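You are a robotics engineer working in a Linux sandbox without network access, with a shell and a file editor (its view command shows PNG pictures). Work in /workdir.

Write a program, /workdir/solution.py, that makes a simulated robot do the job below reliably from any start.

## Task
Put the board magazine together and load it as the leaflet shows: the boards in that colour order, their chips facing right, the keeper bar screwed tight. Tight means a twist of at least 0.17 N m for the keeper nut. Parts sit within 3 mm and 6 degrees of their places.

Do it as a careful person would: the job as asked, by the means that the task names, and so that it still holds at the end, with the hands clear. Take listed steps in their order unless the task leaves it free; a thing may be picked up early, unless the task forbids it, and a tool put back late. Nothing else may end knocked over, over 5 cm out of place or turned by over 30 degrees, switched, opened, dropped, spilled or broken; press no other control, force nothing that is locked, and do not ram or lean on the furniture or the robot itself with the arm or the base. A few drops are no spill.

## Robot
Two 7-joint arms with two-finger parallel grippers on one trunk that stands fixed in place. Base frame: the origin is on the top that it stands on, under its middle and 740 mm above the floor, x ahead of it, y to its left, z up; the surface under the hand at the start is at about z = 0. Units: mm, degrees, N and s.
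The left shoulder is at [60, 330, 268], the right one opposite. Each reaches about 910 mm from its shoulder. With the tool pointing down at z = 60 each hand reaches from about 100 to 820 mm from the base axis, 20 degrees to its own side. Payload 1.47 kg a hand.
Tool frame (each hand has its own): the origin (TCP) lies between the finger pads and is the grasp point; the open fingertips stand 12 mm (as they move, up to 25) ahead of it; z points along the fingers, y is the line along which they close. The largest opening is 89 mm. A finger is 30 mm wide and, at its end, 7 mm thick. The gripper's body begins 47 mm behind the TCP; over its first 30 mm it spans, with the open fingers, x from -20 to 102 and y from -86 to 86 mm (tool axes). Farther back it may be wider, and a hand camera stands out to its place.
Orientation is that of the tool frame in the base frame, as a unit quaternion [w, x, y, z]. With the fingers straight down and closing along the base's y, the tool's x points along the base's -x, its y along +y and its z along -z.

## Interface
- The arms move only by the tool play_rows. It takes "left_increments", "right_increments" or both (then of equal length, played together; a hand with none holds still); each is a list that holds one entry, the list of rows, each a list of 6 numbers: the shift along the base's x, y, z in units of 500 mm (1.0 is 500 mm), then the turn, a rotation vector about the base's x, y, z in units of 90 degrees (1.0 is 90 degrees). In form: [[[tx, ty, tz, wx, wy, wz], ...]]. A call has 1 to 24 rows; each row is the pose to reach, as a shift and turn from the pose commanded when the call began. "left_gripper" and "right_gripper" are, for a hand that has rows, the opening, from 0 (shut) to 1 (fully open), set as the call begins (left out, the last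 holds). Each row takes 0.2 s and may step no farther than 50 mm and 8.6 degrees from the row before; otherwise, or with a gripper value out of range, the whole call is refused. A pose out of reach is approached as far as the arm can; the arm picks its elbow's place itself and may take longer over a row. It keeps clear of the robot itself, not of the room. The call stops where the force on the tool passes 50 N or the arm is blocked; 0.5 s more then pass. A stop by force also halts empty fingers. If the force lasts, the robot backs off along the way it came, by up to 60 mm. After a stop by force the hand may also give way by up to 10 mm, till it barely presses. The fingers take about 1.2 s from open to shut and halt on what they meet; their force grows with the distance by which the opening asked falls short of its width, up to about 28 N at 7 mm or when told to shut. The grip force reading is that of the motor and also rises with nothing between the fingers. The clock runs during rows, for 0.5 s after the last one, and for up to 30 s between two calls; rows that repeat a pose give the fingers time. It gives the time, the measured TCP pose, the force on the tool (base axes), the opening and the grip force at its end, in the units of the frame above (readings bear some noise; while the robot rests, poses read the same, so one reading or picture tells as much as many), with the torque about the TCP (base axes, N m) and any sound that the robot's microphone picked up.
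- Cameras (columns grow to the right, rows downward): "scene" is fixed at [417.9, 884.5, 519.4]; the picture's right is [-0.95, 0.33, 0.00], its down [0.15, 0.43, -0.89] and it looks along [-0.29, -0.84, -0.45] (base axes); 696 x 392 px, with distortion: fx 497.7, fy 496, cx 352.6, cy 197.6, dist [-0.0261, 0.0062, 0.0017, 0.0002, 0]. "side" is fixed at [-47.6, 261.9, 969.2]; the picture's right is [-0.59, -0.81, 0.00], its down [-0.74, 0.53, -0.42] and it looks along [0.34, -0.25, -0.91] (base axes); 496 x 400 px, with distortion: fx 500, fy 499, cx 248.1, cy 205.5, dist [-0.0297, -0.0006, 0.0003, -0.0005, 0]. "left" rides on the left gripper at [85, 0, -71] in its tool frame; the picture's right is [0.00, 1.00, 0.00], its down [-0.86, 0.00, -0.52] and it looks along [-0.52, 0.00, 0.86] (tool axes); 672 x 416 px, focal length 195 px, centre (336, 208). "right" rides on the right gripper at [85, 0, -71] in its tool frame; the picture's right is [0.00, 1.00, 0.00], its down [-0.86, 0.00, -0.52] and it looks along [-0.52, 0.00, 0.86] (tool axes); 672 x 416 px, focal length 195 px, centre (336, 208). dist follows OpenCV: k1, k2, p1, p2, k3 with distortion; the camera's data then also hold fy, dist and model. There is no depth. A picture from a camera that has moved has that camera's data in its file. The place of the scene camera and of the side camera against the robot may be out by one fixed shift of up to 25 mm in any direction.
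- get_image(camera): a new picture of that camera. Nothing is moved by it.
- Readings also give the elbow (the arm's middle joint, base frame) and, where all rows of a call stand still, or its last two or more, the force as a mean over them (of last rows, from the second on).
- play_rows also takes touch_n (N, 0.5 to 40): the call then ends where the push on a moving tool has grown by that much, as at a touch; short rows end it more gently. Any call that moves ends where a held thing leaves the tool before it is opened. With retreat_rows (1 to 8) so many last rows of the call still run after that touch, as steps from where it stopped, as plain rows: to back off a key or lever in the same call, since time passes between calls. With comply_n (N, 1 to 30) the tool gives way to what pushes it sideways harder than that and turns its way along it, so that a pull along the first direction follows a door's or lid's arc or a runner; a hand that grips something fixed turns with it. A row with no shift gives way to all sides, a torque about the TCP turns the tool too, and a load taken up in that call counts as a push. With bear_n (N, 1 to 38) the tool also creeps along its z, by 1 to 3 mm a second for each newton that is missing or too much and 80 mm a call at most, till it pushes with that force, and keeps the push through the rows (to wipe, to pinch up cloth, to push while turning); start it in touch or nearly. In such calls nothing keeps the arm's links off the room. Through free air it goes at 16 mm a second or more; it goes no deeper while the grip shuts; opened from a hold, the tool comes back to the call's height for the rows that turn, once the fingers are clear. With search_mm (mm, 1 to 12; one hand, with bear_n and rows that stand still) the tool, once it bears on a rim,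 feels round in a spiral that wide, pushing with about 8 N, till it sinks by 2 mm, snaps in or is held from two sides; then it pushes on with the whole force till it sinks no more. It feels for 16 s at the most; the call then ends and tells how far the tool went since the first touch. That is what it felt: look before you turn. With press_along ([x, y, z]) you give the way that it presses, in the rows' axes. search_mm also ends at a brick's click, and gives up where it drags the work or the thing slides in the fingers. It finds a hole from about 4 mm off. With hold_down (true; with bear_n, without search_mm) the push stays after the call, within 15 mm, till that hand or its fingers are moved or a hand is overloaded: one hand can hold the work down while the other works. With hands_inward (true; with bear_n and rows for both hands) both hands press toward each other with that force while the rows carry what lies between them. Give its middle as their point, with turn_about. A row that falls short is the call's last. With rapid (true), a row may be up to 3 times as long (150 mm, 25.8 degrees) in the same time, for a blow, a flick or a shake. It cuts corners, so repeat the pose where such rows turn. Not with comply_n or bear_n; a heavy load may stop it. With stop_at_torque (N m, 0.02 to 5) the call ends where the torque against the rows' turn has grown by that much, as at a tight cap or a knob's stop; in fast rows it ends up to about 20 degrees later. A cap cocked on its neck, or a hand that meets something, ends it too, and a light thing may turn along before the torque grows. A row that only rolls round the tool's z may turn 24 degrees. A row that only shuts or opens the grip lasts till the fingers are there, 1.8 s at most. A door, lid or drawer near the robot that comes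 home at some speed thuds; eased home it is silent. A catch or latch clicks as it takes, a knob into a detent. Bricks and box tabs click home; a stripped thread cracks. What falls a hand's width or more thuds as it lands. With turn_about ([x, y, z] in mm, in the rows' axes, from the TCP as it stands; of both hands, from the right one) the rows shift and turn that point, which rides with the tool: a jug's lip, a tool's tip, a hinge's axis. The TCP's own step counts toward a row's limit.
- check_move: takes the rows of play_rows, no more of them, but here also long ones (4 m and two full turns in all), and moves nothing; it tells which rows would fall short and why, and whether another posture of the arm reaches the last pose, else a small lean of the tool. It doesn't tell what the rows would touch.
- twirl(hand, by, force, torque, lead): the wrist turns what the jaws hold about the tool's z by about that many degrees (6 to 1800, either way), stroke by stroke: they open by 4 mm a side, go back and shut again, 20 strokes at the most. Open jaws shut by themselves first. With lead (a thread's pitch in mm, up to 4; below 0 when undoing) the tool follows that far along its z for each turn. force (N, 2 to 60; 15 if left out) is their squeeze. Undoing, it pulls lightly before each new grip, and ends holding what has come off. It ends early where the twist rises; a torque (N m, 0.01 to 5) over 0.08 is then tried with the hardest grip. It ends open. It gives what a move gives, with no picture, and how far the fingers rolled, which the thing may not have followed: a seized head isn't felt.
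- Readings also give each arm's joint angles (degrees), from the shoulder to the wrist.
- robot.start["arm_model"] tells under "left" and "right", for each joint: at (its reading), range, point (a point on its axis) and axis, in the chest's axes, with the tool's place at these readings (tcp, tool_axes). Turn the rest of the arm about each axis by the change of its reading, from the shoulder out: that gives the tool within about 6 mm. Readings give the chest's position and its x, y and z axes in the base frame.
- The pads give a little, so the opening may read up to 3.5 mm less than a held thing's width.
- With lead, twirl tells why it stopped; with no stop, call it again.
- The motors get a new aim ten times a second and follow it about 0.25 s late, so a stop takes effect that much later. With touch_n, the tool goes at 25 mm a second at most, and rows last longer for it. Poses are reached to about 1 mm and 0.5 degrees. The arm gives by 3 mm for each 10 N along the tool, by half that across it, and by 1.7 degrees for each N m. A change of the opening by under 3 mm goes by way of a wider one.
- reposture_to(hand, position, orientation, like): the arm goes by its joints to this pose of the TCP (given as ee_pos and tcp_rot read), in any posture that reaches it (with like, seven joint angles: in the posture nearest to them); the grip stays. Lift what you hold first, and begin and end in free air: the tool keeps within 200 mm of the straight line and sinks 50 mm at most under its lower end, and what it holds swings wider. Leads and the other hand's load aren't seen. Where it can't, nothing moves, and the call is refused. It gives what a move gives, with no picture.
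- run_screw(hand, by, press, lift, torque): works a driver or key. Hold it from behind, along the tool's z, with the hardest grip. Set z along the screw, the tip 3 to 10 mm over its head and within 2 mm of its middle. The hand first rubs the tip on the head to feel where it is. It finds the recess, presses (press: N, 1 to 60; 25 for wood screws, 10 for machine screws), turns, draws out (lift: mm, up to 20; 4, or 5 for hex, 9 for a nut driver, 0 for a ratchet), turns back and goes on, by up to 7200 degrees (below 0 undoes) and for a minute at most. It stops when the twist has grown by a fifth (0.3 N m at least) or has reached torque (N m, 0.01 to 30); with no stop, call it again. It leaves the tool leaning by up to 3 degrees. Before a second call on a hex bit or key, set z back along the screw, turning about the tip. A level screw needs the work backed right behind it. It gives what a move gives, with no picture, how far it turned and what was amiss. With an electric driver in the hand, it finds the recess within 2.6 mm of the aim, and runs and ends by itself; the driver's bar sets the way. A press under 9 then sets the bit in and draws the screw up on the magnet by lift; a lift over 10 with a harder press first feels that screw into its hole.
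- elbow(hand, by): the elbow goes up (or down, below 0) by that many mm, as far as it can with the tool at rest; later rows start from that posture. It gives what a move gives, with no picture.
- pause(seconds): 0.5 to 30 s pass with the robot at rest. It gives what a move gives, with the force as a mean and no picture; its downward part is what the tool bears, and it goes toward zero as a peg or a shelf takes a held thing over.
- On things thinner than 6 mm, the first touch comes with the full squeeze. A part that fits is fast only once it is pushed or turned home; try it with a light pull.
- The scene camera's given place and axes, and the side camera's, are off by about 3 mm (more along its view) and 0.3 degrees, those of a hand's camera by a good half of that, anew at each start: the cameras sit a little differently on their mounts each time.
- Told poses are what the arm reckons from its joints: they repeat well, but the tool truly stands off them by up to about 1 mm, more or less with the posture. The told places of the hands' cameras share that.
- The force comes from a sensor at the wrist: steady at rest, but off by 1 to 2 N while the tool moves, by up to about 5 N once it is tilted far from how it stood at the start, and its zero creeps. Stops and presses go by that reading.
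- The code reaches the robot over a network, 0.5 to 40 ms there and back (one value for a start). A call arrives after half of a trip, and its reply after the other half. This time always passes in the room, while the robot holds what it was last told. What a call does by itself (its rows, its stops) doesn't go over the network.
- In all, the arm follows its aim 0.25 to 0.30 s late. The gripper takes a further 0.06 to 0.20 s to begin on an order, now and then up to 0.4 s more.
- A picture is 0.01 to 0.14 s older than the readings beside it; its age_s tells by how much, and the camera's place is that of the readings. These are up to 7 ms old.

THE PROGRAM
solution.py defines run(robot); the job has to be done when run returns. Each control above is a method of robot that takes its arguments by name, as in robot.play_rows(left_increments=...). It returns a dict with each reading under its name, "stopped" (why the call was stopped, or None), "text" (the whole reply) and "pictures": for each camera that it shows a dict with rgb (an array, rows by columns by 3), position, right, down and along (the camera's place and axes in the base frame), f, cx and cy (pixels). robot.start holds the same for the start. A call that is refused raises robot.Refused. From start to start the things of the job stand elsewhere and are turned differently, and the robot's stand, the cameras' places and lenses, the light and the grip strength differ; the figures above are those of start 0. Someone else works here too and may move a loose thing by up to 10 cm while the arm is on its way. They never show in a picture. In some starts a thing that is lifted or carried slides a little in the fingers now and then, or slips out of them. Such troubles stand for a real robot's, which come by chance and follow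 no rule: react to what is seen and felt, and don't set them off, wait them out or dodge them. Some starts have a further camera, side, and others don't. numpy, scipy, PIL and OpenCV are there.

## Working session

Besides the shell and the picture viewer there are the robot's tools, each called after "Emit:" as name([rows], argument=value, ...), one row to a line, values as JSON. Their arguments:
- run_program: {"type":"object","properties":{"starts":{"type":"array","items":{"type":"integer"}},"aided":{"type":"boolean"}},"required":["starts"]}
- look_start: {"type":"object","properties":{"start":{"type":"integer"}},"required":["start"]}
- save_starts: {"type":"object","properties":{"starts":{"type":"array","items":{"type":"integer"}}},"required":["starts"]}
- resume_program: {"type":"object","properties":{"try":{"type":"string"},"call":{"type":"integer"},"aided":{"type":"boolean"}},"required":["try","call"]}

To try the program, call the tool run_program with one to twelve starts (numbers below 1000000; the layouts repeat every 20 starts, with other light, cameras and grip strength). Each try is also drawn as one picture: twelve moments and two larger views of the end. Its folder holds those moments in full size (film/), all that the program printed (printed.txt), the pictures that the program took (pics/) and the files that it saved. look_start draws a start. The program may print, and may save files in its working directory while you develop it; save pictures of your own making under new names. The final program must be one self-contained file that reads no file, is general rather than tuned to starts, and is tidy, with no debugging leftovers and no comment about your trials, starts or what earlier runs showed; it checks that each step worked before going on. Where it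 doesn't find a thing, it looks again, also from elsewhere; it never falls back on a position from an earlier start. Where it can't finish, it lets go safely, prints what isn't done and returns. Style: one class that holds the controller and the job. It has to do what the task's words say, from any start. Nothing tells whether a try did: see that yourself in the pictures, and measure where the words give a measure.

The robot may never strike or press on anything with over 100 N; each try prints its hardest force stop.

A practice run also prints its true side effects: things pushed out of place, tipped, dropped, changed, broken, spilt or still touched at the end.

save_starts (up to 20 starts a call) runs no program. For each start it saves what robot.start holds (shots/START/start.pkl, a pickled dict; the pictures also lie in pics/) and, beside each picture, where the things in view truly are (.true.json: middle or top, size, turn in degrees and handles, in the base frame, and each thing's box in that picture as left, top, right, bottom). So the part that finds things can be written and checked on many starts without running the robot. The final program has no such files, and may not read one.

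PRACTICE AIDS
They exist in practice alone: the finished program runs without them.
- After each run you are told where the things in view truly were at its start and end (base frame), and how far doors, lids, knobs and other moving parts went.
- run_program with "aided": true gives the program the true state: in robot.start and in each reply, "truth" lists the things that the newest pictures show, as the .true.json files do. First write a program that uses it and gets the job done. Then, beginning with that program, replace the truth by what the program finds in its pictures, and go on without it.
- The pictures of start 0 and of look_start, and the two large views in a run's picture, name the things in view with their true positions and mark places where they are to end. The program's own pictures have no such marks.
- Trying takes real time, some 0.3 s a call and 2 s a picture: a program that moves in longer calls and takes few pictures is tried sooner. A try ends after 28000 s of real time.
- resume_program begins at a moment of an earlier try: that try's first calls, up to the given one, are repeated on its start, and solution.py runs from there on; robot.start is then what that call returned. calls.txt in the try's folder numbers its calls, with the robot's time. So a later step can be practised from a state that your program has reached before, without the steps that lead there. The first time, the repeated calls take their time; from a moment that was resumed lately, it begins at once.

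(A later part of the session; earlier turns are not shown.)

```bash
cd /workdir && cat src/c_vision.py
```

```text
# ---------------------------------------------------------------- pictures

def tint(rgb):
    """Lightness and two colour ratios, as logarithms: shade and colour cast drop out of their differences."""
    red, green, blue = np.moveaxis(np.asarray(rgb, np.float32) + 12, -1, 0)
    return np.stack([0.35 * np.log(red + green + blue), np.log(red / green), np.log((red + green) / (2 * blue))], -1)


TINT = {paint: tint(rgb) for paint, rgb in PAINT.items()}


def make_view(picture):
    """A hand camera's picture, balanced on the white of the gripper at its lower edge."""
    rgb = picture['rgb'].astype(np.float32)
    white = np.median(rgb[-45:-5, rgb.shape[1] // 2 - 100:rgb.shape[1] // 2 + 100].reshape(-1, 3), 0) + 1
    rgb *= np.clip(white.mean() / white, 0.8, 1.25)
    told = squared(frame(*(picture[key] for key in ('position', 'right', 'down', 'along'))))
    return SimpleNamespace(rgb=rgb, tint=tint(rgb), focal=picture['f'], told=told,
                           centre=np.array([picture['cx'], picture['cy']]) - 0.5)


def project(view, points):
    """The pixels of points, and their depths."""
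    local = (points - view.pose[:3, 3]) @ view.pose[:3, :3]
    return view.centre + view.focal * local[..., :2] / np.maximum(local[..., 2:], 1), local[..., 2]


def rays_through(view, pixels):
    """The rays through pixels, each one unit deep."""
    return np.column_stack([(pixels - view.centre) / view.focal, np.ones(len(pixels))]) @ view.pose[:3, :3].T


def in_picture(view, pixels, margin=4):
    return ((pixels > margin) & (pixels < np.array(view.rgb.shape[1::-1]) - 1 - margin)).all(-1)


def sample(image, pixels):
    grid = pixels.reshape(len(pixels), -1, 2).astype(np.float32)
    values = cv2.remap(image, grid, None, cv2.INTER_LINEAR, borderMode=cv2.BORDER_REPLICATE)
    return values.reshape(pixels.shape[:-1] + image.shape[2:])


def silhouette(eye, piece, spacing):
    """Points on the outline of one solid, with the outline's direction there."""
    edges = EDGES[bool(piece['round'])]
    facing = edges[:, 2:] @ moved(inverse(piece['box']), eye) > 1
    ends = moved(piece['box'], edges[facing[:, 0] != facing[:, 1], :2])
    span = ends[:, 1] - ends[:, 0]
    counts = np.maximum(np.round(length(span, axis=1) / spacing).astype(int), int(piece['round']))
    share = np.concatenate([[]] + [(np.arange(n) + 0.5) / max(n, 1) for n in counts])
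    edge = np.repeat(np.arange(len(ends)), counts)
    return ends[edge, 0] + share[:, None] * span[edge], unit(span)[edge]


def outline(view, solids, others, spacing):
    """The points of the solids' outlines that are in sight: for each its place, its pixel, the outward direction
    there and the change of tint that is expected across it, which is zero where a paint meets its like."""
    eye, scene = view.pose[:3, 3], joined(solids, others, view.robot)
    found = [silhouette(eye, piece, spacing) for piece in solids]
    points, along = (np.vstack(column) for column in zip(*found))
    owner = np.repeat(np.arange(len(solids)), [len(f[0]) for f in found])
    pixels, depth = project(view, points)
    keep = (depth > 20) & in_picture(view, pixels) & (solids['paint'][owner] != 'steel')
    points, along, owner, pixels, depth = (a[keep] for a in (points, along, owner, pixels, depth))
    normal = unit(project(view, points + along)[0] - pixels)[:, ::-1] * (1, -1)
    inward = project(view, 0.98 * points + 0.02 * solids['box'][owner, :3, 3])[0] - pixels
    normal *= -np.sign((inward * normal).sum(1, keepdims=True))
    probes = np.vstack([pixels - 1.2 * normal, pixels + 1.5 * normal, pixels])
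    reach, hit = (a.reshape(3, -1) for a in cast(eye, rays_through(view, probes), scene))
    paints = np.append(scene['paint'], 'room')
    tints = np.array([TINT.get(paint, TINT['room']) for paint in paints])
    contrast = tints[owner] - tints[hit[1]]
    contrast[(np.abs(contrast[:, 0]) < 0.11) | (hit[1] < 0) | (paints[hit[1]] == 'robot'), 0] = 0
    distinct = length(contrast, axis=1) > np.where(paints[hit[1]] == 'robot', 0.3, 0.08)
    crease = (hit[1] >= 0) & (hit[1] < len(solids)) & (paints[hit[1]] == paints[owner])
    keep = ((paints[hit[0]] == paints[owner]) & (hit[0] >= 0) & (hit[0] < len(solids)) & (reach[2] > depth - 1.5)
            & (distinct | crease))
    return points[keep], pixels[keep], normal[keep], contrast[keep]


def profiles(image, pixels, normal, offsets):
    """The image along short lines across an outline: at the offsets, and at two more half pixels on either side."""
    wider = np.r_[offsets[0] - (1, 0.5), offsets, offsets[-1] + (0.5, 1)]
    line = pixels[:, None] + wider[:, None] * normal[:, None]
    sideways = (normal[:, ::-1] * (1, -1))[:, None]
    return sum(sample(image, line + k * sideways) for k in (-1.2, 0, 1.2)) / 3


def edge_profiles(view, pose, solids, others, offsets, spacing):
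    """Across each outline point: how well the picture shows the expected edge at each offset (pixels), how
    sharply it changes there, and how far the point moves across for each part of a small twist of the pose."""
    found = outline(view, placed(pose, solids), others, spacing)
    points, pixels, normal, contrast = (column[found[3].any(1)] for column in found)
    if not len(points):
        return np.zeros((0, len(offsets))), np.zeros((0, len(offsets))), np.zeros((0, 6))
    tints, rgb = (profiles(image, pixels, normal, offsets) for image in (view.tint, view.rgb))
    match = np.einsum('nsc,nc->ns', tints[:, :-4] - tints[:, 4:], contrast / (contrast ** 2).sum(1, keepdims=True))
    sharpness = length(rgb[:, 1:-3] - rgb[:, 3:-1], axis=2)
    depth = project(view, points)[1][:, None]
    across = np.column_stack([normal * view.focal, -((pixels - view.centre) * normal).sum(1)]) / depth
    across = across @ view.pose[:3, :3].T @ pose[:3, :3]
    return match, sharpness, np.hstack([across, np.radians(np.cross(moved(inverse(pose), points), across))])


def best_twist(match, slopes, offsets, spread):
    """Searches the twists within about twice the spread for the one that lays most points on edges."""
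    random = np.random.default_rng(0)
    some = random.permutation(len(match))[:350]
    match, slopes = np.clip(match[some] / 0.5, 0, 1).astype(np.float32), slopes[some]
    best = np.zeros((1, 6))
    for scale, blur in ((1.0, 3.0), (0.45, 2.0), (0.2, 1.2), (0.08, 0.6)):
        soft = cv2.GaussianBlur(match, (25, 1), blur)
        tried = np.vstack([best, best[random.integers(len(best), size=1200)]
                           + random.normal(size=(1200, 6)) * spread * scale])
        index = np.clip(np.round((tried @ slopes.T - offsets[0]) * 2).astype(int), 0, len(offsets) - 1)
        score = soft[np.arange(len(soft)), index].mean(1) - 0.002 * ((tried / spread) ** 2).sum(1)
        best = tried[np.argsort(-score)[:12]]
    return best[0]


def fit_pose(views, solids, others, guess, spread, pivot=None, spacing=2.0):
    """Moves solids from a guessed pose till their outline lies on the edges in the views. The spread tells how far
    the guess may be out (mm and degrees), in its own frame or the pivot's. Also gives the share of the outline seen."""
    pose = pivot = guess if pivot is None else pivot
    solids, spread = placed(inverse(pivot) @ guess, solids), np.array(spread, float)
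    for reach, window in ((30, None), (6, 2.5), (4, 1.5)):
        offsets = np.arange(-reach, reach + 0.1, 0.5)
        match, sharpness, slopes = (np.vstack(column) for column in zip(
            *(edge_profiles(view, pose, solids, others, offsets, spacing) for view in views)))
        if len(match) < 12:
            return guess, 0.0
        if window is None:
            pose = pose @ twist(best_twist(match, slopes, offsets, spread))
            continue
        rows, change, so_far = np.arange(len(match)), np.zeros(6), untwist(inverse(pivot) @ pose)
        for _ in range(4):
            peak = np.where(np.abs(offsets - (slopes @ change)[:, None]) <= window, match, -9).argmax(1)
            seen = match[rows, peak] > 0.15
            close = np.abs(offsets - offsets[peak, None]) <= 1
            peak = np.clip(np.where(close, sharpness, -1).argmax(1), 1, len(offsets) - 2)
            before, top, after = (sharpness[rows, peak + k] for k in (-1, 0, 1))
            bend = np.minimum(before - 2 * top + after, -1e-6)
            found = offsets[peak] + np.clip(0.25 * (before - after) / bend, -0.25, 0.25)
            for _ in range(3):
                weight = seen / (1 + ((found - slopes @ change) / (0.3 * window)) ** 2) / 0.8 ** 2
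                change = np.linalg.solve((slopes.T * weight) @ slopes + np.diag(spread ** -2),
                                         slopes.T @ (weight * found) - so_far / spread ** 2)
        pose = pose @ twist(change)
    return pose @ inverse(pivot) @ guess, float(np.mean(seen & (np.abs(found - slopes @ change) < 1.0)))


def misfit(tints, expected):
    """From 0 to 1: how unlike the expected tint these are, with allowance for light and shade."""
    change = tints - expected
    light = np.maximum(np.maximum(change[..., 0] - 0.17, -change[..., 0] - 0.27), 0) / 0.1
    colour = length(change[..., 1:], axis=-1) / (0.09 + 0.5 * length(expected[..., 1:], axis=-1)
                                                 + 0.4 * np.maximum(1.95 - expected[..., 0], 0))
    return np.minimum(light ** 2 + colour ** 2, 1)


def find_kit(view):
    """The kit's rough place in the frame of the view's pose, by sliding its colours over the table."""
    cell, reach = 5, 400
    x, y = np.mgrid[-350:950:cell, -900:900:cell]
    pixels, depth = project(view, np.stack([x, y, np.full_like(x, 15)], -1))
    tints, seen = sample(view.tint, pixels), in_picture(view, pixels) & (depth > 20)
    gain = {paint: ((misfit(tints, TINT['table']) - misfit(tints, TINT[paint]) - 0.4) * seen).astype(np.float32)
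            for paint in ('beige', 'grey', 'foam')}
    across = np.mgrid[-reach:reach:cell, -reach:reach:cell]
    rays = np.column_stack([*across.reshape(2, -1), np.full(across[0].size, -1e5)])
    found = []
    for yaw in range(-40, 41, 2):
        hit = cast((0, 0, 1e5), rays, placed(turn(z=yaw), KIT))[1].reshape(across[0].shape)
        paints = np.append(KIT['paint'], 'table')[hit]
        score = sum(cv2.matchTemplate(gain[paint], np.float32(paints == paint), cv2.TM_CCORR) for paint in gain)
        best = np.unravel_index(score.argmax(), score.shape)
        found.append((score[best], x[best] + reach, y[best] + reach, yaw))
    return shift(*max(found)[1:3]) @ turn(z=max(found)[3])


def calibrate(views):
    """How the camera truly sits on its mount: the correction with which the kit stands still in all views."""
    def errors(unknown):
        mount, kit = twist(unknown[:6]), shift(*unknown[6:8]) @ turn(z=unknown[8])
        return np.concatenate([unknown[:6] / (2, 2, 3, 0.25, 0.25, 0.25)] + [
            untwist(inverse(view.told @ mount) @ kit @ view.pose) / (0.8, 0.8, 0.8, 0.12, 0.12, 0.12) for view in views])

    kit = views[0].told @ inverse(views[0].pose)
    return twist(least_squares(errors, np.r_[np.zeros(6), kit[:2, 3], heading(kit)], loss='soft_l1').x[:6])


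def blobs(mask, least):
    """The middles of the patches of a mask, the largest first."""
    _, _, stats, middles = cv2.connectedComponentsWithStats(mask.astype(np.uint8))
    order = 1 + np.argsort(-stats[1:, cv2.CC_STAT_AREA])
    return middles[order[stats[order, cv2.CC_STAT_AREA] >= least]]


def colour_at(view, points):
    """The paint of a board or a plate that shows at these points, or None."""
    pixels, depth = project(view, points)
    if not (in_picture(view, pixels) & (depth > 20)).all():
        return None
    hue = np.median(sample(view.tint, pixels), 0)[1:]
    paint = max((*COLOURS, 'yellow'), key=lambda paint: unit(TINT[paint][1:]) @ hue)
    return paint if unit(TINT[paint][1:]) @ hue > max(0.25, 0.85 * length(hue)) else None


def read_leaflet(view):
    """Finds the leaflet's plan of the magazine by its two red nuts. Gives the leaflet's pose and the boards'
    colours from left to right, or None."""
    sheet = shift(z=4) @ turn(y=-LEAFLET_LEAN)
    plan = shift(PLAN_HEIGHT, PLAN_Y) @ np.diag([PLAN_SCALE, PLAN_SCALE, 1, 1])
    middle, eye = (sheet @ plan)[:3, 3], view.pose[:3, 3]
    rays = rays_through(view, blobs(view.tint[..., 1] > 0.5, 20))
    spots = [eye + ray * (middle[2] - eye[2]) / ray[2] for ray in rays if ray[2] < -0.1]
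    for left, right in ((a, b) for a in spots for b in spots if a[1] - b[1] > 90):
        scale = length(left - right) / (2 * STUD_Y * PLAN_SCALE)
        if abs(scale - 1) > 0.08:
            continue
        left, right = (eye + (spot - eye) / scale for spot in (left, right))
        along = unit(left - right)
        leaflet = frame((left + right) / 2, np.cross(along, (0, 0, 1)), along, (0, 0, 1)) @ shift(*-middle)
        colours = [colour_at(view, moved(leaflet @ sheet @ plan, [(s * x, y, 0) for s in SIDES for x in range(15, 27)]))
                   for y in GROOVES]
        if all(colour in COLOURS for colour in colours):
            return leaflet @ shift(z=4 - leaflet[2, 3]), colours
    return None


def compare(view, known):
    """Notes in the view how far away the known things are at each pixel, and how unlike them the pixel looks."""
    stride, scene, (height, width) = 4, joined(known, view.robot), view.rgb.shape[:2]
    rows, columns = np.mgrid[stride / 2:height:stride, stride / 2:width:stride] - 0.5
    rays = rays_through(view, np.column_stack([columns.ravel(), rows.ravel()]))
    reach, hit = (np.concatenate(column).reshape(rows.shape) for column in zip(
        *(cast(view.pose[:3, 3], some, scene) for some in np.array_split(rays, 8))))
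    paints = np.append(scene['paint'], 'robot')[hit]
    paints[(reach > 900) | np.isin(paints, ('paper', 'steel'))] = 'robot'

    def enlarged(coarse):
        return cv2.resize(coarse.astype(np.float32), (width, height), interpolation=cv2.INTER_NEAREST)

    view.depth, view.odd = enlarged(np.minimum(reach, 2000)), np.ones((height, width), np.float32)
    for paint in np.unique(paints):
        near = cv2.dilate(enlarged(paints == paint), np.ones((7, 7))) > 0
        view.odd[near] = np.minimum(view.odd[near], misfit(view.tint[near], TINT[paint]) if paint in TINT else 0)


def evidence(views, solids):
    """In pixels: how much better the solids explain what the compared views show than the known things do."""
    total, tints = 0.0, np.array([TINT[paint] for paint in solids['paint']])
    for view in views:
        corners, depth = project(view, moved(solids['box'], EDGES[False][:, 0]).reshape(-1, 3))
        low, high = np.clip([corners.min(0), corners.max(0) + 1], 0, view.rgb.shape[1::-1]).astype(int)
        rows, columns = np.mgrid[low[1]:high[1], low[0]:high[0]].reshape(2, -1)
        if len(rows) and depth.min() > 5:
            reach, hit = cast(view.pose[:3, 3], rays_through(view, np.column_stack([columns, rows])), solids)
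            gain = view.odd[rows, columns] - misfit(view.tint[rows, columns], tints[hit])
            total += gain[reach < view.depth[rows, columns] + 5].sum()
    return total


def surface(piece, random, count=90):
    """Points spread over a solid's surface, with outward normals as long as the area that each stands for."""
    half = length(piece['box'][:3, :3], axis=0)
    areas = 8 * half.prod() / half
    axis = random.choice(3, count, p=areas / areas.sum())
    points = random.uniform(-1, 1, (count, 3))
    normals = np.eye(3)[axis] * np.sign(points)
    points = np.where(normals, normals, points)
    if piece['round']:
        points[:, :2] = unit(points[:, :2]) * np.abs(points[:, :2]).max(1, keepdims=True)
        normals[axis < 2] = points[axis < 2] * (1, 1, 0)
    return moved(piece['box'], points), normals * areas.sum() / count


def search_poses(views, bulk):
    """Rough poses for one solid anywhere in the compared views: a swarm of poses closes in on the
    unexplained pixels of its colour. Gives the best few that differ."""
    random = np.random.default_rng(0)
    points, normals = surface(bulk, random)
    gains = [view.odd - misfit(view.tint, TINT[bulk['paint']]) for view in views]
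    seeds = []
    for view, gain in zip(views, gains):
        rows, columns = np.nonzero(cv2.erode(gain, np.ones((3, 3))) > 0.4)
        rays = rays_through(view, np.column_stack([columns, rows]))
        seeds.append(view.pose[:3, 3] + rays * view.depth[rows, columns, None]
                     - rays / np.maximum(-rays[:, 2:], 0.3) * random.exponential(20, (len(rays), 1)))
    seeds = np.vstack(seeds)
    if len(seeds) < 8:
        return []

    def scores(poses):
        at, outward = moved(poses, points), normals @ poses[:, :3, :3].swapaxes(1, 2)
        total = -20.0 * np.maximum(-at[..., 2].min(1), 0) - 2.0 * poses[:, 2, 3]
        for view, gain in zip(views, gains):
            pixels, depth = project(view, at)
            area = np.maximum((outward * (view.pose[:3, 3] - at)).sum(2), 0) * view.focal ** 2 / np.maximum(depth, 60) ** 3
            shown = in_picture(view, pixels) & (depth > 20) & (depth < sample(view.depth, pixels) + 5)
            total += (sample(gain, pixels) * area * shown).sum(1)
        return total

    def random_poses(turns, places):
        poses = np.tile(np.eye(4), (len(places), 1, 1))
        poses[:, :3, :3], poses[:, :3, 3] = turns.as_matrix(), places
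        return poses

    angles = random.uniform(0, 360, (3000, 3))
    angles[:2000, 1] = 90 * random.integers(2, size=2000)
    angles[:1500, 2] = 0
    swarm = random_poses(Rotation.from_euler('ZXY', angles, degrees=True), seeds[random.integers(len(seeds), size=3000)])
    swarm = swarm[np.argsort(-scores(swarm))[:150]]
    for scale in np.geomspace(1, 0.06, 18):
        steps = random.normal(size=(len(swarm) * 12, 6)) * scale * (12, 12, 12, 20, 20, 20)
        steps[::12] = 0
        tried = np.repeat(swarm, 12, 0) @ random_poses(Rotation.from_rotvec(steps[:, 3:], degrees=True), steps[:, :3])
        score = scores(tried).reshape(-1, 12)
        best = (12 * np.arange(len(swarm)) + score.argmax(1))[np.argsort(-score.max(1))]
        swarm = tried[best[:max(30, int(0.85 * len(best)))]]
    different = []
    for pose in swarm:
        if all(length((pose - other)[:3, 3]) > 8 or np.abs(np.diag(pose[:3, :3].T @ other[:3, :3])).max() < 0.97
               for other in different):
            different.append(pose)
    return different[:3]


def ranked_fits(views, solids, known, guesses, spread, pivot=None):
    """Fits the solids from each guessed pose. For each it gives the pose, the share of its outline that is seen
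    and its evidence; first for the one that explains the compared views best."""
    fits = [fit_pose(views, solids, known, guess, spread, pivot) for guess in guesses]
    return sorted(((pose, seen, evidence(views, placed(pose, solids))) for pose, seen in fits),
                  key=lambda fit: -fit[2] * (1 + fit[1]))


def edge_score(views, solids, known):
    """How well the details of the solids show: an outline point counts for them where the picture changes as
    expected and against them where it does not; a crease within one paint counts where it shows."""
    total = 0.0
    for view in views:
        _, pixels, normal, contrast = outline(view, solids, known, 2.0)
        if len(pixels):
            tints = profiles(view.tint, pixels, normal, np.arange(-1, 1.1, 0.5))
            change, size = tints[:, :-4] - tints[:, 4:], length(contrast, axis=1)
            along = np.einsum('nsc,nc->ns', change, unit(contrast))
            match = (along - 0.8 * length(change - along[..., None] * unit(contrast)[:, None], axis=2)).max(1)
            total += np.clip(match[size > 0] / size[size > 0] / 0.1 - 1, -1, 1).sum()
            total += np.clip(np.abs(change[size == 0, :, 0]).max(1) / 0.02 - 1, 0, 1).sum()
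    return total


def best_by_edges(views, solids, known, guesses, spread, pivot):
    """Fits the solids from guesses that fill much the same space. Gives the pose whose details show best,
    and the share of its outline that is seen."""
    fits = [fit_pose(views, solids, known, guess, spread, pivot) for guess in guesses]
    return max(fits, key=lambda fit: edge_score(views, placed(fit[0], solids), known))
```

```bash
cd /workdir && sed -n 1,430p src/d_job.py
```

```text
# ---------------------------------------------------------------- the controller and the job

class MagazineBuilder:
    """An InterruptedError means that a step went amiss and is to be tried afresh; a RuntimeError ends the job."""

    def __init__(self, robot):
        self.robot, self.reading = robot, robot.start
        self.arms = {hand: arm_model(robot.start, hand) for hand in HANDS}
        self.aim = {hand: self.told(hand) for hand in HANDS}
        self.kit = {hand: np.eye(4) for hand in HANDS}
        self.mount = {hand: np.eye(4) for hand in HANDS}
        self.leaflet = joined()
        self.parts, self.order = [], []
        self.setbacks, self.caution, self.random = 0, 0.0, np.random.default_rng(0)

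    # ------------------------------------------------------------ readings and plain moves

    def told(self, hand):
        """The tool's pose in the base frame."""
        w, x, y, z = self.reading[hand + '_tcp_rot']
        return frame(self.reading[hand + '_ee_pos'], *Rotation.from_quat([x, y, z, w]).as_matrix().T)

    def tool(self, hand):
        """The tool's pose in the kit's frame."""
        return inverse(self.kit[hand]) @ self.told(hand)

    def joints(self, hand):
        return np.array(self.reading[hand + '_joint angles'], float)

    def opening(self, hand):
        return min(max(self.reading[hand + '_opening'], 0), FULL_OPENING)

    def load(self, hand):
        """The part that the hand holds, or None."""
        return next((item for item in self.parts if item.hand == hand), None)

    def setback(self, what):
        """The error for a plan that did not work. After each one, plans are chosen with more variety."""
        self.setbacks += 1
        return InterruptedError(what)

    def variety(self):
        """A cost that is added by chance, so that a plan that failed is not simply repeated."""
        return self.random.uniform(0, 3 * self.setbacks)

    def call(self, control, **arguments):
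        """Runs a control and takes in its readings. Gives why it stopped, if it did."""
        try:
            self.reading = getattr(self.robot, control)(**arguments)
        except self.robot.Refused as refusal:
            self.aim = {hand: self.told(hand) for hand in HANDS}
            raise self.setback(f'a move was refused: {refusal}') from refusal
        stop = self.reading['stopped'] or ''
        for hand in HANDS:
            lag = step_between(self.aim[hand], self.told(hand))
            self.aim[hand] = stepped(self.aim[hand], lag * (1 if stop or length(lag) > 1.5 else 0.3))
        for item in filter(None, map(self.load, HANDS)):
            item.pose = self.tool(item.hand) @ item.hold
            if self.opening(item.hand) < 0.4 * item.grasp.width:
                hand, item.hand, item.sure = item.hand, None, False
                self.grip(hand, 12)
                raise InterruptedError(f'the {item.kind.name} slipped out')
        return stop

    def move(self, hand, *poses, opening=None, pace=45.0, **options):
        """Leads the tool straight through the poses, at most pace mm a row. Gives why it stopped, if it did."""
        path = path_through([self.aim[hand], *(self.kit[hand] @ pose for pose in poses)], pace)
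        path = path[1:] + path[-1:]
        if opening is not None:
            options[hand + '_gripper'] = min(opening / FULL_OPENING, 1.0)
        for first in range(0, len(path), 22):
            some = path[first:first + 22]
            rows = [(step_between(self.aim[hand], pose) / (500, 500, 500, 90, 90, 90)).tolist() for pose in some]
            options[hand + '_increments'], self.aim[hand] = [rows], some[-1]
            stop = self.call('play_rows', **options)
            if stop and 'touch_n' in options:
                return stop
            if length(step_between(some[-1], self.told(hand))) > 5:
                self.caution += 4
                raise self.setback(f'the {hand} arm did not get there: {stop or "it fell short"}')
        return ''

    def grip(self, hand, opening):
        self.call('play_rows', **{hand + '_increments': [[[0.0] * 6]],
                                  hand + '_gripper': min(opening / FULL_OPENING, 1.0)})

    def bear(self, hand, force, rows, **options):
        """Presses straight down with a steady force."""
        self.call('play_rows', **{hand + '_increments': [[[0.0] * 6] * rows]}, bear_n=force, press_along=[0, 0, -1],
                  **options)
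        self.aim[hand] = shift(z=-0.3 * max(self.reading[hand + '_contact_force'][2], 0)) @ self.told(hand)

    # ------------------------------------------------------------ what is in the way

    def things(self, *without):
        """All that is known to stand on the table."""
        items = [item for item in self.parts if item.pose is not None and not any(item is other for other in without)]
        return joined(KIT, KIT_FITTINGS, self.leaflet, *(placed(item.pose, item.solids) for item in items))

    def body(self, hand, joints=None):
        """One arm from its foot to the fingers, as it stands now or at some joint angles."""
        arm = self.arms[hand]
        tool = self.told(hand) if joints is None else forward(arm, joints)[0]
        links = arm_solids(arm, self.joints(hand) if joints is None else joints)
        return placed(inverse(self.kit[hand]), joined(links, placed(tool, hand_solids(self.opening(hand)))))

    def surroundings(self, hand, *without, other=None):
        """What a hand has to keep off: the things, and the rest of the robot, with the other arm as it stands now
        or at some joint angles."""
        return SimpleNamespace(things=self.things(self.load(hand), *without),
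                               robot=joined(placed(inverse(self.kit[hand]), STAND), self.body(OTHER[hand], other)))

    def room(self, hand, joints, around, most, opening=None):
        """The gap that the arm keeps at some joint angles, up to the most that matters. The gap of what it carries
        counts by half; that to the robot threefold, as the robot keeps clear of itself anyway."""
        arm, item, kit = self.arms[hand], self.load(hand), inverse(self.kit[hand])
        links, tool = placed(kit, arm_solids(arm, joints)), kit @ forward(arm, joints)[0]
        gripper = placed(tool, hand_solids(opening or self.opening(hand)))
        moving, far = joined(links[2:], gripper), most / 3 + self.caution
        own = min(clearance(moving, around.robot, far), clearance(gripper, links[:3], far))
        gap = min(clearance(moving, around.things, most), 3 * (own - self.caution))
        if item:
            others = joined(around.things, around.robot, links[:3])
            gap = min(gap, clearance(placed(tool @ item.hold, item.solids), others, 2 * most) / 2)
        return gap

    def reach(self, hand, *poses):
        """The joint angles at the last of the poses, if the arm can go through them with its elbow up."""
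        arm = self.arms[hand]
        joints = posture(arm, self.kit[hand] @ poses[0])
        if joints is None or abs(joints[6]) > 163:
            return None
        for pose in poses[1:]:
            joints = None if joints is None else follow(arm, self.kit[hand] @ pose, joints, 12)
        return joints

    def free_at(self, hand, pose, around, margin):
        joints = self.reach(hand, pose)
        return joints is not None and self.room(hand, joints, around, margin + 1) >= margin

    # ------------------------------------------------------------ longer ways

    def route(self, hand, goal, opening):
        """The poses of a way to the goal: up, across with evenly turning joints, and down, as low as can be. Where
        no height will do, ways that first back off along the tool or bend are tried. None if there is no way."""
        arm, kit, start, around = self.arms[hand], self.kit[hand], self.tool(hand), self.surroundings(hand)

        def passes(poses, joints, margin):
            """The joint angles at the end of the poses, if the arm keeps the margin all along."""
            for pose in poses if joints is not None else ():
                joints = follow(arm, kit @ pose, joints, 12)
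                if joints is None or self.room(hand, joints, around, 13, opening) < margin:
                    return None
            return joints

        def leg(pose, back, height):
            corner = pose @ shift(z=-back)
            return [pose, corner, shift(z=max(height - corner[2, 3], 0)) @ corner]

        now, final = follow(arm, kit @ start, self.joints(hand), limit=0), self.reach(hand, goal)
        if now is None or final is None:
            return None
        leaving, random = min(1, self.room(hand, now, around, 4, opening) - 3), self.random
        for boldness, rise in product(range(10), range(0, 400, 25)):
            height, bow = min(start[2, 3], goal[2, 3]) + rise, random.normal(size=7) * 2.5 * boldness
            up, down = (leg(pose, random.choice((0, 60, 130)) if boldness else 0, height) for pose in (start, goal))
            end = passes(down[-1:], final, 12)
            begin = None if end is None else passes(path_through(up, 20), now, leaving)
            if begin is None:
                continue
            turning, distance = np.abs(end - begin) + 3 * np.abs(bow), length((up[-1] - down[-1])[:3, 3])
            across = [inverse(kit) @ forward(arm, begin + share * (end - begin) + np.sin(np.pi * share) * bow)[0]
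                      for share in np.linspace(0, 1, 2 * int(max(turning.max() / 6.5, distance / 36)) + 3)]
            if passes(path_through(down[::-1], 20), passes(across, begin, 12), 0) is not None:
                return [up[1], *across[::2], down[1]]
        return None

    def raise_elbow(self, hand, least=18):
        """Undoes the sideways drift that long ways give the elbow, if it is that large and there is room."""
        now, best = self.joints(hand), posture(self.arms[hand], self.told(hand))
        if best is None or not least < np.abs(best - now).max() < 120:
            return
        around = self.surroundings(hand)
        if all(self.room(hand, joints, around, 21) > 20 for joints in np.linspace(now, best, 7)):
            self.call('reposture_to', hand=hand, position=list(self.reading[hand + '_ee_pos']),
                      orientation=list(self.reading[hand + '_tcp_rot']), like=best.tolist())

    def travel(self, hand, goal, opening=None, make_room=True):
        """Goes to a pose round all that is in the way. The other hand makes room if it is idle and
        stands in the way there or a little lower."""
        other, joints = OTHER[hand], self.reach(hand, goal)
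        make_room = make_room and not self.load(other)
        if make_room and joints is not None and (
                self.caution or clearance(swept(self.body(hand, joints)[3:]), self.body(other), 15) < 15):
            self.park(other)
        self.raise_elbow(hand)
        way = self.route(hand, goal, max(opening or 0, self.opening(hand)))
        if way:
            self.move(hand, *way, goal, opening=opening)
            self.raise_elbow(hand)
        elif make_room:
            self.park(other)
            self.travel(hand, goal, opening, False)
        else:
            raise self.setback(f'the {hand} hand has no free way')

    def park(self, hand):
        """High up, where the other arm can pass below, and with the shoulder turned out of its way."""
        pose = inverse(self.kit[hand]) @ forward(self.arms[hand], PARKED)[0]
        if length(step_between(self.tool(hand), pose)) > 10:
            self.travel(hand, pose, make_room=False)
        self.raise_elbow(hand, 3)

    # ------------------------------------------------------------ looking

    def register(self, hand, view, kit, spread, least=0.55):
        """Matches a picture to the kit, starting from a guess at the kit's place. Tells whether that worked."""
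        def assume(pose):
            self.kit[hand], view.pose = pose, inverse(pose) @ view.told @ self.mount[hand]
            view.robot = joined(placed(inverse(pose), STAND), *map(self.body, HANDS))

        before = self.kit[hand]
        assume(shift(*kit[:2, 3]) @ turn(z=heading(kit)))
        correction, seen = fit_pose([view], KIT, self.things()[len(KIT):], np.eye(4), spread, spacing=4.0)
        assume(self.kit[hand] @ correction if seen > least else before)
        return seen > least

    def look(self, hand):
        """A picture from the hand's camera. It also tells that arm anew where the kit is."""
        view = make_view(self.robot.get_image(camera=hand)['pictures'][hand])
        view.matched = any(self.register(hand, view, self.kit[hand], spread) for spread in (
            (2, 2, 1.2, 0.15, 0.15, 0.3), (6, 6, 2, 0.25, 0.25, 1.2)))
        if not view.matched and view.pose[2, 3] > 150:
            self.seek_kit(hand, view)
        for item in filter(None, map(self.load, HANDS)):
            item.pose = self.tool(item.hand) @ item.hold
        return view

    def seek_kit(self, hand, view):
        """Seeks the kit all over the picture. What does not stand on it stays where it is."""
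        before = self.kit[hand]
        view.pose = view.told @ self.mount[hand]
        view.matched = self.register(hand, view, find_kit(view), (5, 5, 2, 0.25, 0.25, 1.2), 0.65)
        change = inverse(self.kit[hand]) @ before
        self.kit[OTHER[hand]] = self.kit[OTHER[hand]] @ inverse(change)
        self.leaflet = placed(change, self.leaflet)
        for item in self.parts:
            if item.pose is not None and item.pose[2, 3] < 14:
                item.pose = change @ item.pose

    def overview(self, hand):
        """Three pictures of the table from high up, with the camera turned a different way in each."""
        views, side = [], SIDE[hand]
        for x, y, yaw in ((300, 150, 0), (330, 330, -90), (300, 270, -180)):
            pose = shift(x, side * y, 390) @ turn(z=side * yaw) @ DOWN
            self.travel(hand, inverse(self.kit[hand]) @ pose, FULL_OPENING)
            views.append(self.look(hand))
        self.park(hand)
        return [view for view in views if view.matched]

    def look_around(self, target, distance):
        """Up to three pictures of a spot with the TCP about that far off, and the camera on another side in each."""
        views, around = [], {hand: self.surroundings(hand, other=PARKED) for hand in HANDS}
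        last = None
        for yaw in (180, 60, -60):
            choices = []
            for hand, (x, y), spin, back in product(
                    HANDS, ((0, 0), (25, 0), (-25, 0), (0, 25), (0, -25)), (0, 30), (0, 50, 110, 190)):
                pose = shift(*target) @ turn(x=x, y=y) @ turn(z=yaw + spin) @ DOWN @ shift(z=-distance - back)
                eye = (pose @ CAMERA)[:3, 3]
                hidden = (1 - cast(eye, (target - eye)[None], around[hand].things)[0][0]) * length(target - eye) > 35
                choices.append((abs(x + y) / 25 + back / 40 + 4 * hidden + (hand != last) + self.variety(), hand, pose))
            best = SimpleNamespace(cost=np.inf)
            for cost, hand, pose in sorted(choices, key=lambda choice: choice[0]):
                joints = self.reach(hand, pose) if cost < best.cost else None
                if joints is not None and cost + 2 * strain(joints) < best.cost and self.room(
                        hand, joints, around[hand], 31, FULL_OPENING) > 30:
                    best = SimpleNamespace(cost=cost + 2 * strain(joints), hand=hand, pose=pose)
            if best.cost < np.inf:
                last = best.hand
                self.travel(last, best.pose, FULL_OPENING)
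                views.append(self.look(last))
        return views

    def station(self, hand, target):
        """Puts the idle hand where its camera sees a pose from the side, as nearly face on as it can,
        with the hand clear above its own camera and out of the working hand's way."""
        around = self.surroundings(hand)
        working = self.body(OTHER[hand])[4:]
        backed_off = placed(shift(*-HOVER * self.tool(OTHER[hand])[:3, 2] - 30 * Z), working)
        around.robot = joined(around.robot, swept(working), backed_off)
        bearings = sorted((turn(z=SIDE[hand] * angle)[:3, 0] for angle in (80, 65, 50, 35, 100, 115, 130, 145)),
                          key=lambda bearing: -abs(bearing @ target[:3, 1]) - 0.3 * bearing[0])
        for bearing, distance, rise in product(bearings, (240, 290), (50, 100)):
            eye = target[:3, 3] + distance * bearing
            eye[2] = max(eye[2], 125) + rise
            along = unit(target[:3, 3] - eye)
            right = unit(np.cross(Z, along))
            pose = frame(eye, right, np.cross(along, right), along) @ inverse(CAMERA)
            if self.free_at(hand, pose, around, 22):
                near = length(step_between(self.tool(hand), pose)) < 50
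                if not near or self.room(hand, self.joints(hand), around, 16) < 15:
                    self.travel(hand, pose, 70, False)
                return
        self.park(hand)

    def look_with_both(self):
        return [self.look(hand) for hand in HANDS]

    def identify(self, item, views):
        """Seeks the part all over the pictures, and in its places; tells whether it was found."""
        known, kind = self.things(item), item.kind
        for view in views:
            compare(view, known)
        bulk = solid(*kind.half, item.solids['paint'][0], kind is NUT)[0]
        guesses = [guess for pose in search_poses(views, bulk) for guess in flips_of(kind, pose)]
        places = [place for place in (item.store, item.goal) if place is not None]
        found = []
        for pose, seen, support in ranked_fits(views, item.solids, known, guesses + places, (2.5, 2.5, 2.5, 4, 4, 4)):
            solids = placed(pose, item.solids)
            if seen > 0.4 and support > 60 and clearance(solids, known) < 5 and clearance(solids, GROUND) > -3:
                pose = pose @ turn(x=180) if not kind.flips and pose[2, 2] < 0 else pose
                found.append((support * (1 + seen) * (1 + 0.3 * any(is_near(pose, place) for place in places)), pose))
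        if not found:
            return False
        score, pose = max(found, key=lambda fit: fit[0])
        pivot = shift(*pose[:3, 3])
        if item.store is not None and is_near(pose, item.store):
            pose = item.store
        elif kind is NUT:
            rest, seen, support = ranked_fits(views, item.solids, known, rests_of_nut(pose[:3, 3], known),
                                              (2, 2, 0.3, 0.5, 0.5, 15), pivot)[0]
            pose = rest if support * (1 + seen) > 0.9 * score else pose
        elif not any(is_near(pose, place) for place in places):
            pose = best_by_edges(views, item.solids, known, flips_of(kind, pose), (1.5, 1.5, 1.5, 2, 2, 2), pivot)[0]
        item.pose = pose
        return True

    def locate(self, item):
        """Looks where the part was last seen, from afar if it was in the air then, and closely at what is found.
        Where it is not there, looks over the whole table."""
        wide_looks = 0
        for _ in range(8):
            if item.pose is None:
                wide_looks += 1
                if wide_looks > 2:
                    break
                self.identify(item, [view for hand in HANDS for view in self.overview(hand)])
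                continue
            close, spot = clearance(placed(item.pose, item.solids), self.things(item)) < 5, item.pose[:3, 3]
            views = self.look_around(*(spot, 50 + 0.8 * item.kind.half[0]) if close else (spot * (1, 1, 0), 230))
            item.pose = None
            if self.identify(item, views) and (
                    item.pose is item.store or close and length(item.pose[:3, 3] - spot) < 50):
                item.sure, item.store = True, item.store if item.pose is item.store else None
                return
        raise RuntimeError(f'the {item.kind.name} is nowhere to be seen')

    # ------------------------------------------------------------ choosing a grasp

    def tightness(self, hand, joints, around, opening):
        """A cost for a posture: how near the arm comes to the robot and, but for its fingers, to the things."""
        if joints is None:
            return np.inf
        body = self.body(hand, joints)
        robot = self.room(hand, joints, SimpleNamespace(things=joined(), robot=around.robot), 90, opening) / 3
        things = clearance(joined(body[3:6], body[-6:]), around.things, 30)
        return np.inf if robot < 4 or things < 1 else (30 - robot) ** 2 / 100 + (30 - things) ** 2 / 200

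    def choose_seat(self, item, hand, grasp, hold, wrist, goals=None):
        """Which way round to put the part in, and how far above its seat the fingers must stop; or None."""
        around, gripper, seats = self.surroundings(hand, item, other=PARKED), hand_solids(grasp.width + 6), []
        kind = item.kind
        for goal in goals or [item.goal @ turn(z=yaw) for yaw in kind.turns]:
            tool = goal @ inverse(hold)
            if lean_of(tool @ DOWN) > 70:
                continue
            gaps = [clearance(placed(shift(z=z) @ tool, gripper), around.things, 2) for z in range(kind.drop + 25)]
            drop = max((z + 1 for z, gap in enumerate(gaps) if gap < 0.7), default=0)
            joints = self.reach(hand, shift(z=kind.stroke + 25) @ tool, shift(z=drop) @ tool)
            tight = self.tightness(hand, joints, around, grasp.width + 6)
            if drop <= kind.drop and tight < np.inf:
                cost = drop / 6 + abs(joints[6] - wrist) / 150 + strain(joints) + tight + self.variety()
                seats.append(SimpleNamespace(goal=goal, drop=drop, cost=cost))
        return min(seats, key=lambda seat: seat.cost, default=None)

    def choose_opening(self, item, grasp, tool):
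        """How wide the fingers should be on their way to a grasp, with a cost for how tight that is; or None."""
        obstacles, openings = self.things(item), []
        if clearance(placed(tool, hand_solids(grasp.width)), obstacles, 1) < -0.6:
            return None
        for slack in {min(slack, item.kind.slack) for slack in (18, 10, 4.5)}:
            opening = min(grasp.width + slack, FULL_OPENING)
            gap = min(clearance(placed(tool @ shift(z=-back), hand_solids(opening)), obstacles, 4)
                      for back in (2.5, 15, 35, 60))
            if gap > -1.5:
                openings.append((8 / slack + (4 - gap) ** 2 / 2.5, opening))
        return min(openings, default=None)

    def choose_grasp(self, item, pose, hands, other=PARKED):
        """The best hand, grasp and opening for the part at a pose, or None. The other arm's joint angles are given.
        A grasp with which the part cannot be put in comes last, and never where the other hand holds the part."""
        around = {hand: self.surroundings(hand, item, other=other) for hand in hands}
        best, steepest = SimpleNamespace(cost=np.inf), 100 if item.hand else 70
        ways = [(grasp.cost + lean_of(pose @ grasp.pose @ DOWN) / 20 + 40 * (not grasp.placing) + self.variety(), grasp)
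                for grasp in item.kind.grasps if lean_of(pose @ grasp.pose @ DOWN) < steepest]
        for cost, grasp in sorted(ways, key=lambda way: way[0]):
            tool = pose @ grasp.pose
            choice = self.choose_opening(item, grasp, tool) if cost < best.cost else None
            for hand in hands if choice and cost + choice[0] < best.cost else ():
                stops = [tool @ shift(z=-HOVER), tool] + [shift(z=50) @ tool] * (not item.hand)
                postures = [self.reach(hand, *stops[:count + 1]) for count in range(len(stops))]
                tight = max(self.tightness(hand, joints, around[hand], choice[1]) for joints in postures)
                joints = postures[1]
                if tight == np.inf:
                    continue
                total = (cost + choice[0] + tight + strain(joints) + abs(joints[6] - self.joints(hand)[6]) / 400
                         + 2 * (SIDE[hand] * pose[1, 3] < -100))
                if total < best.cost and grasp.placing:
                    seat = self.choose_seat(item, hand, grasp, inverse(grasp.pose), joints[6])
                    total += seat.cost if seat else np.inf if item.hand else 40
                elif total < best.cost:
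                    total += np.inf if item.hand else crowding(item.kind, grasp)
                if total < best.cost:
                    best = SimpleNamespace(cost=total, hand=hand, grasp=grasp, opening=choice[1])
        return best if best.cost < np.inf else None

    # ------------------------------------------------------------ picking up
```

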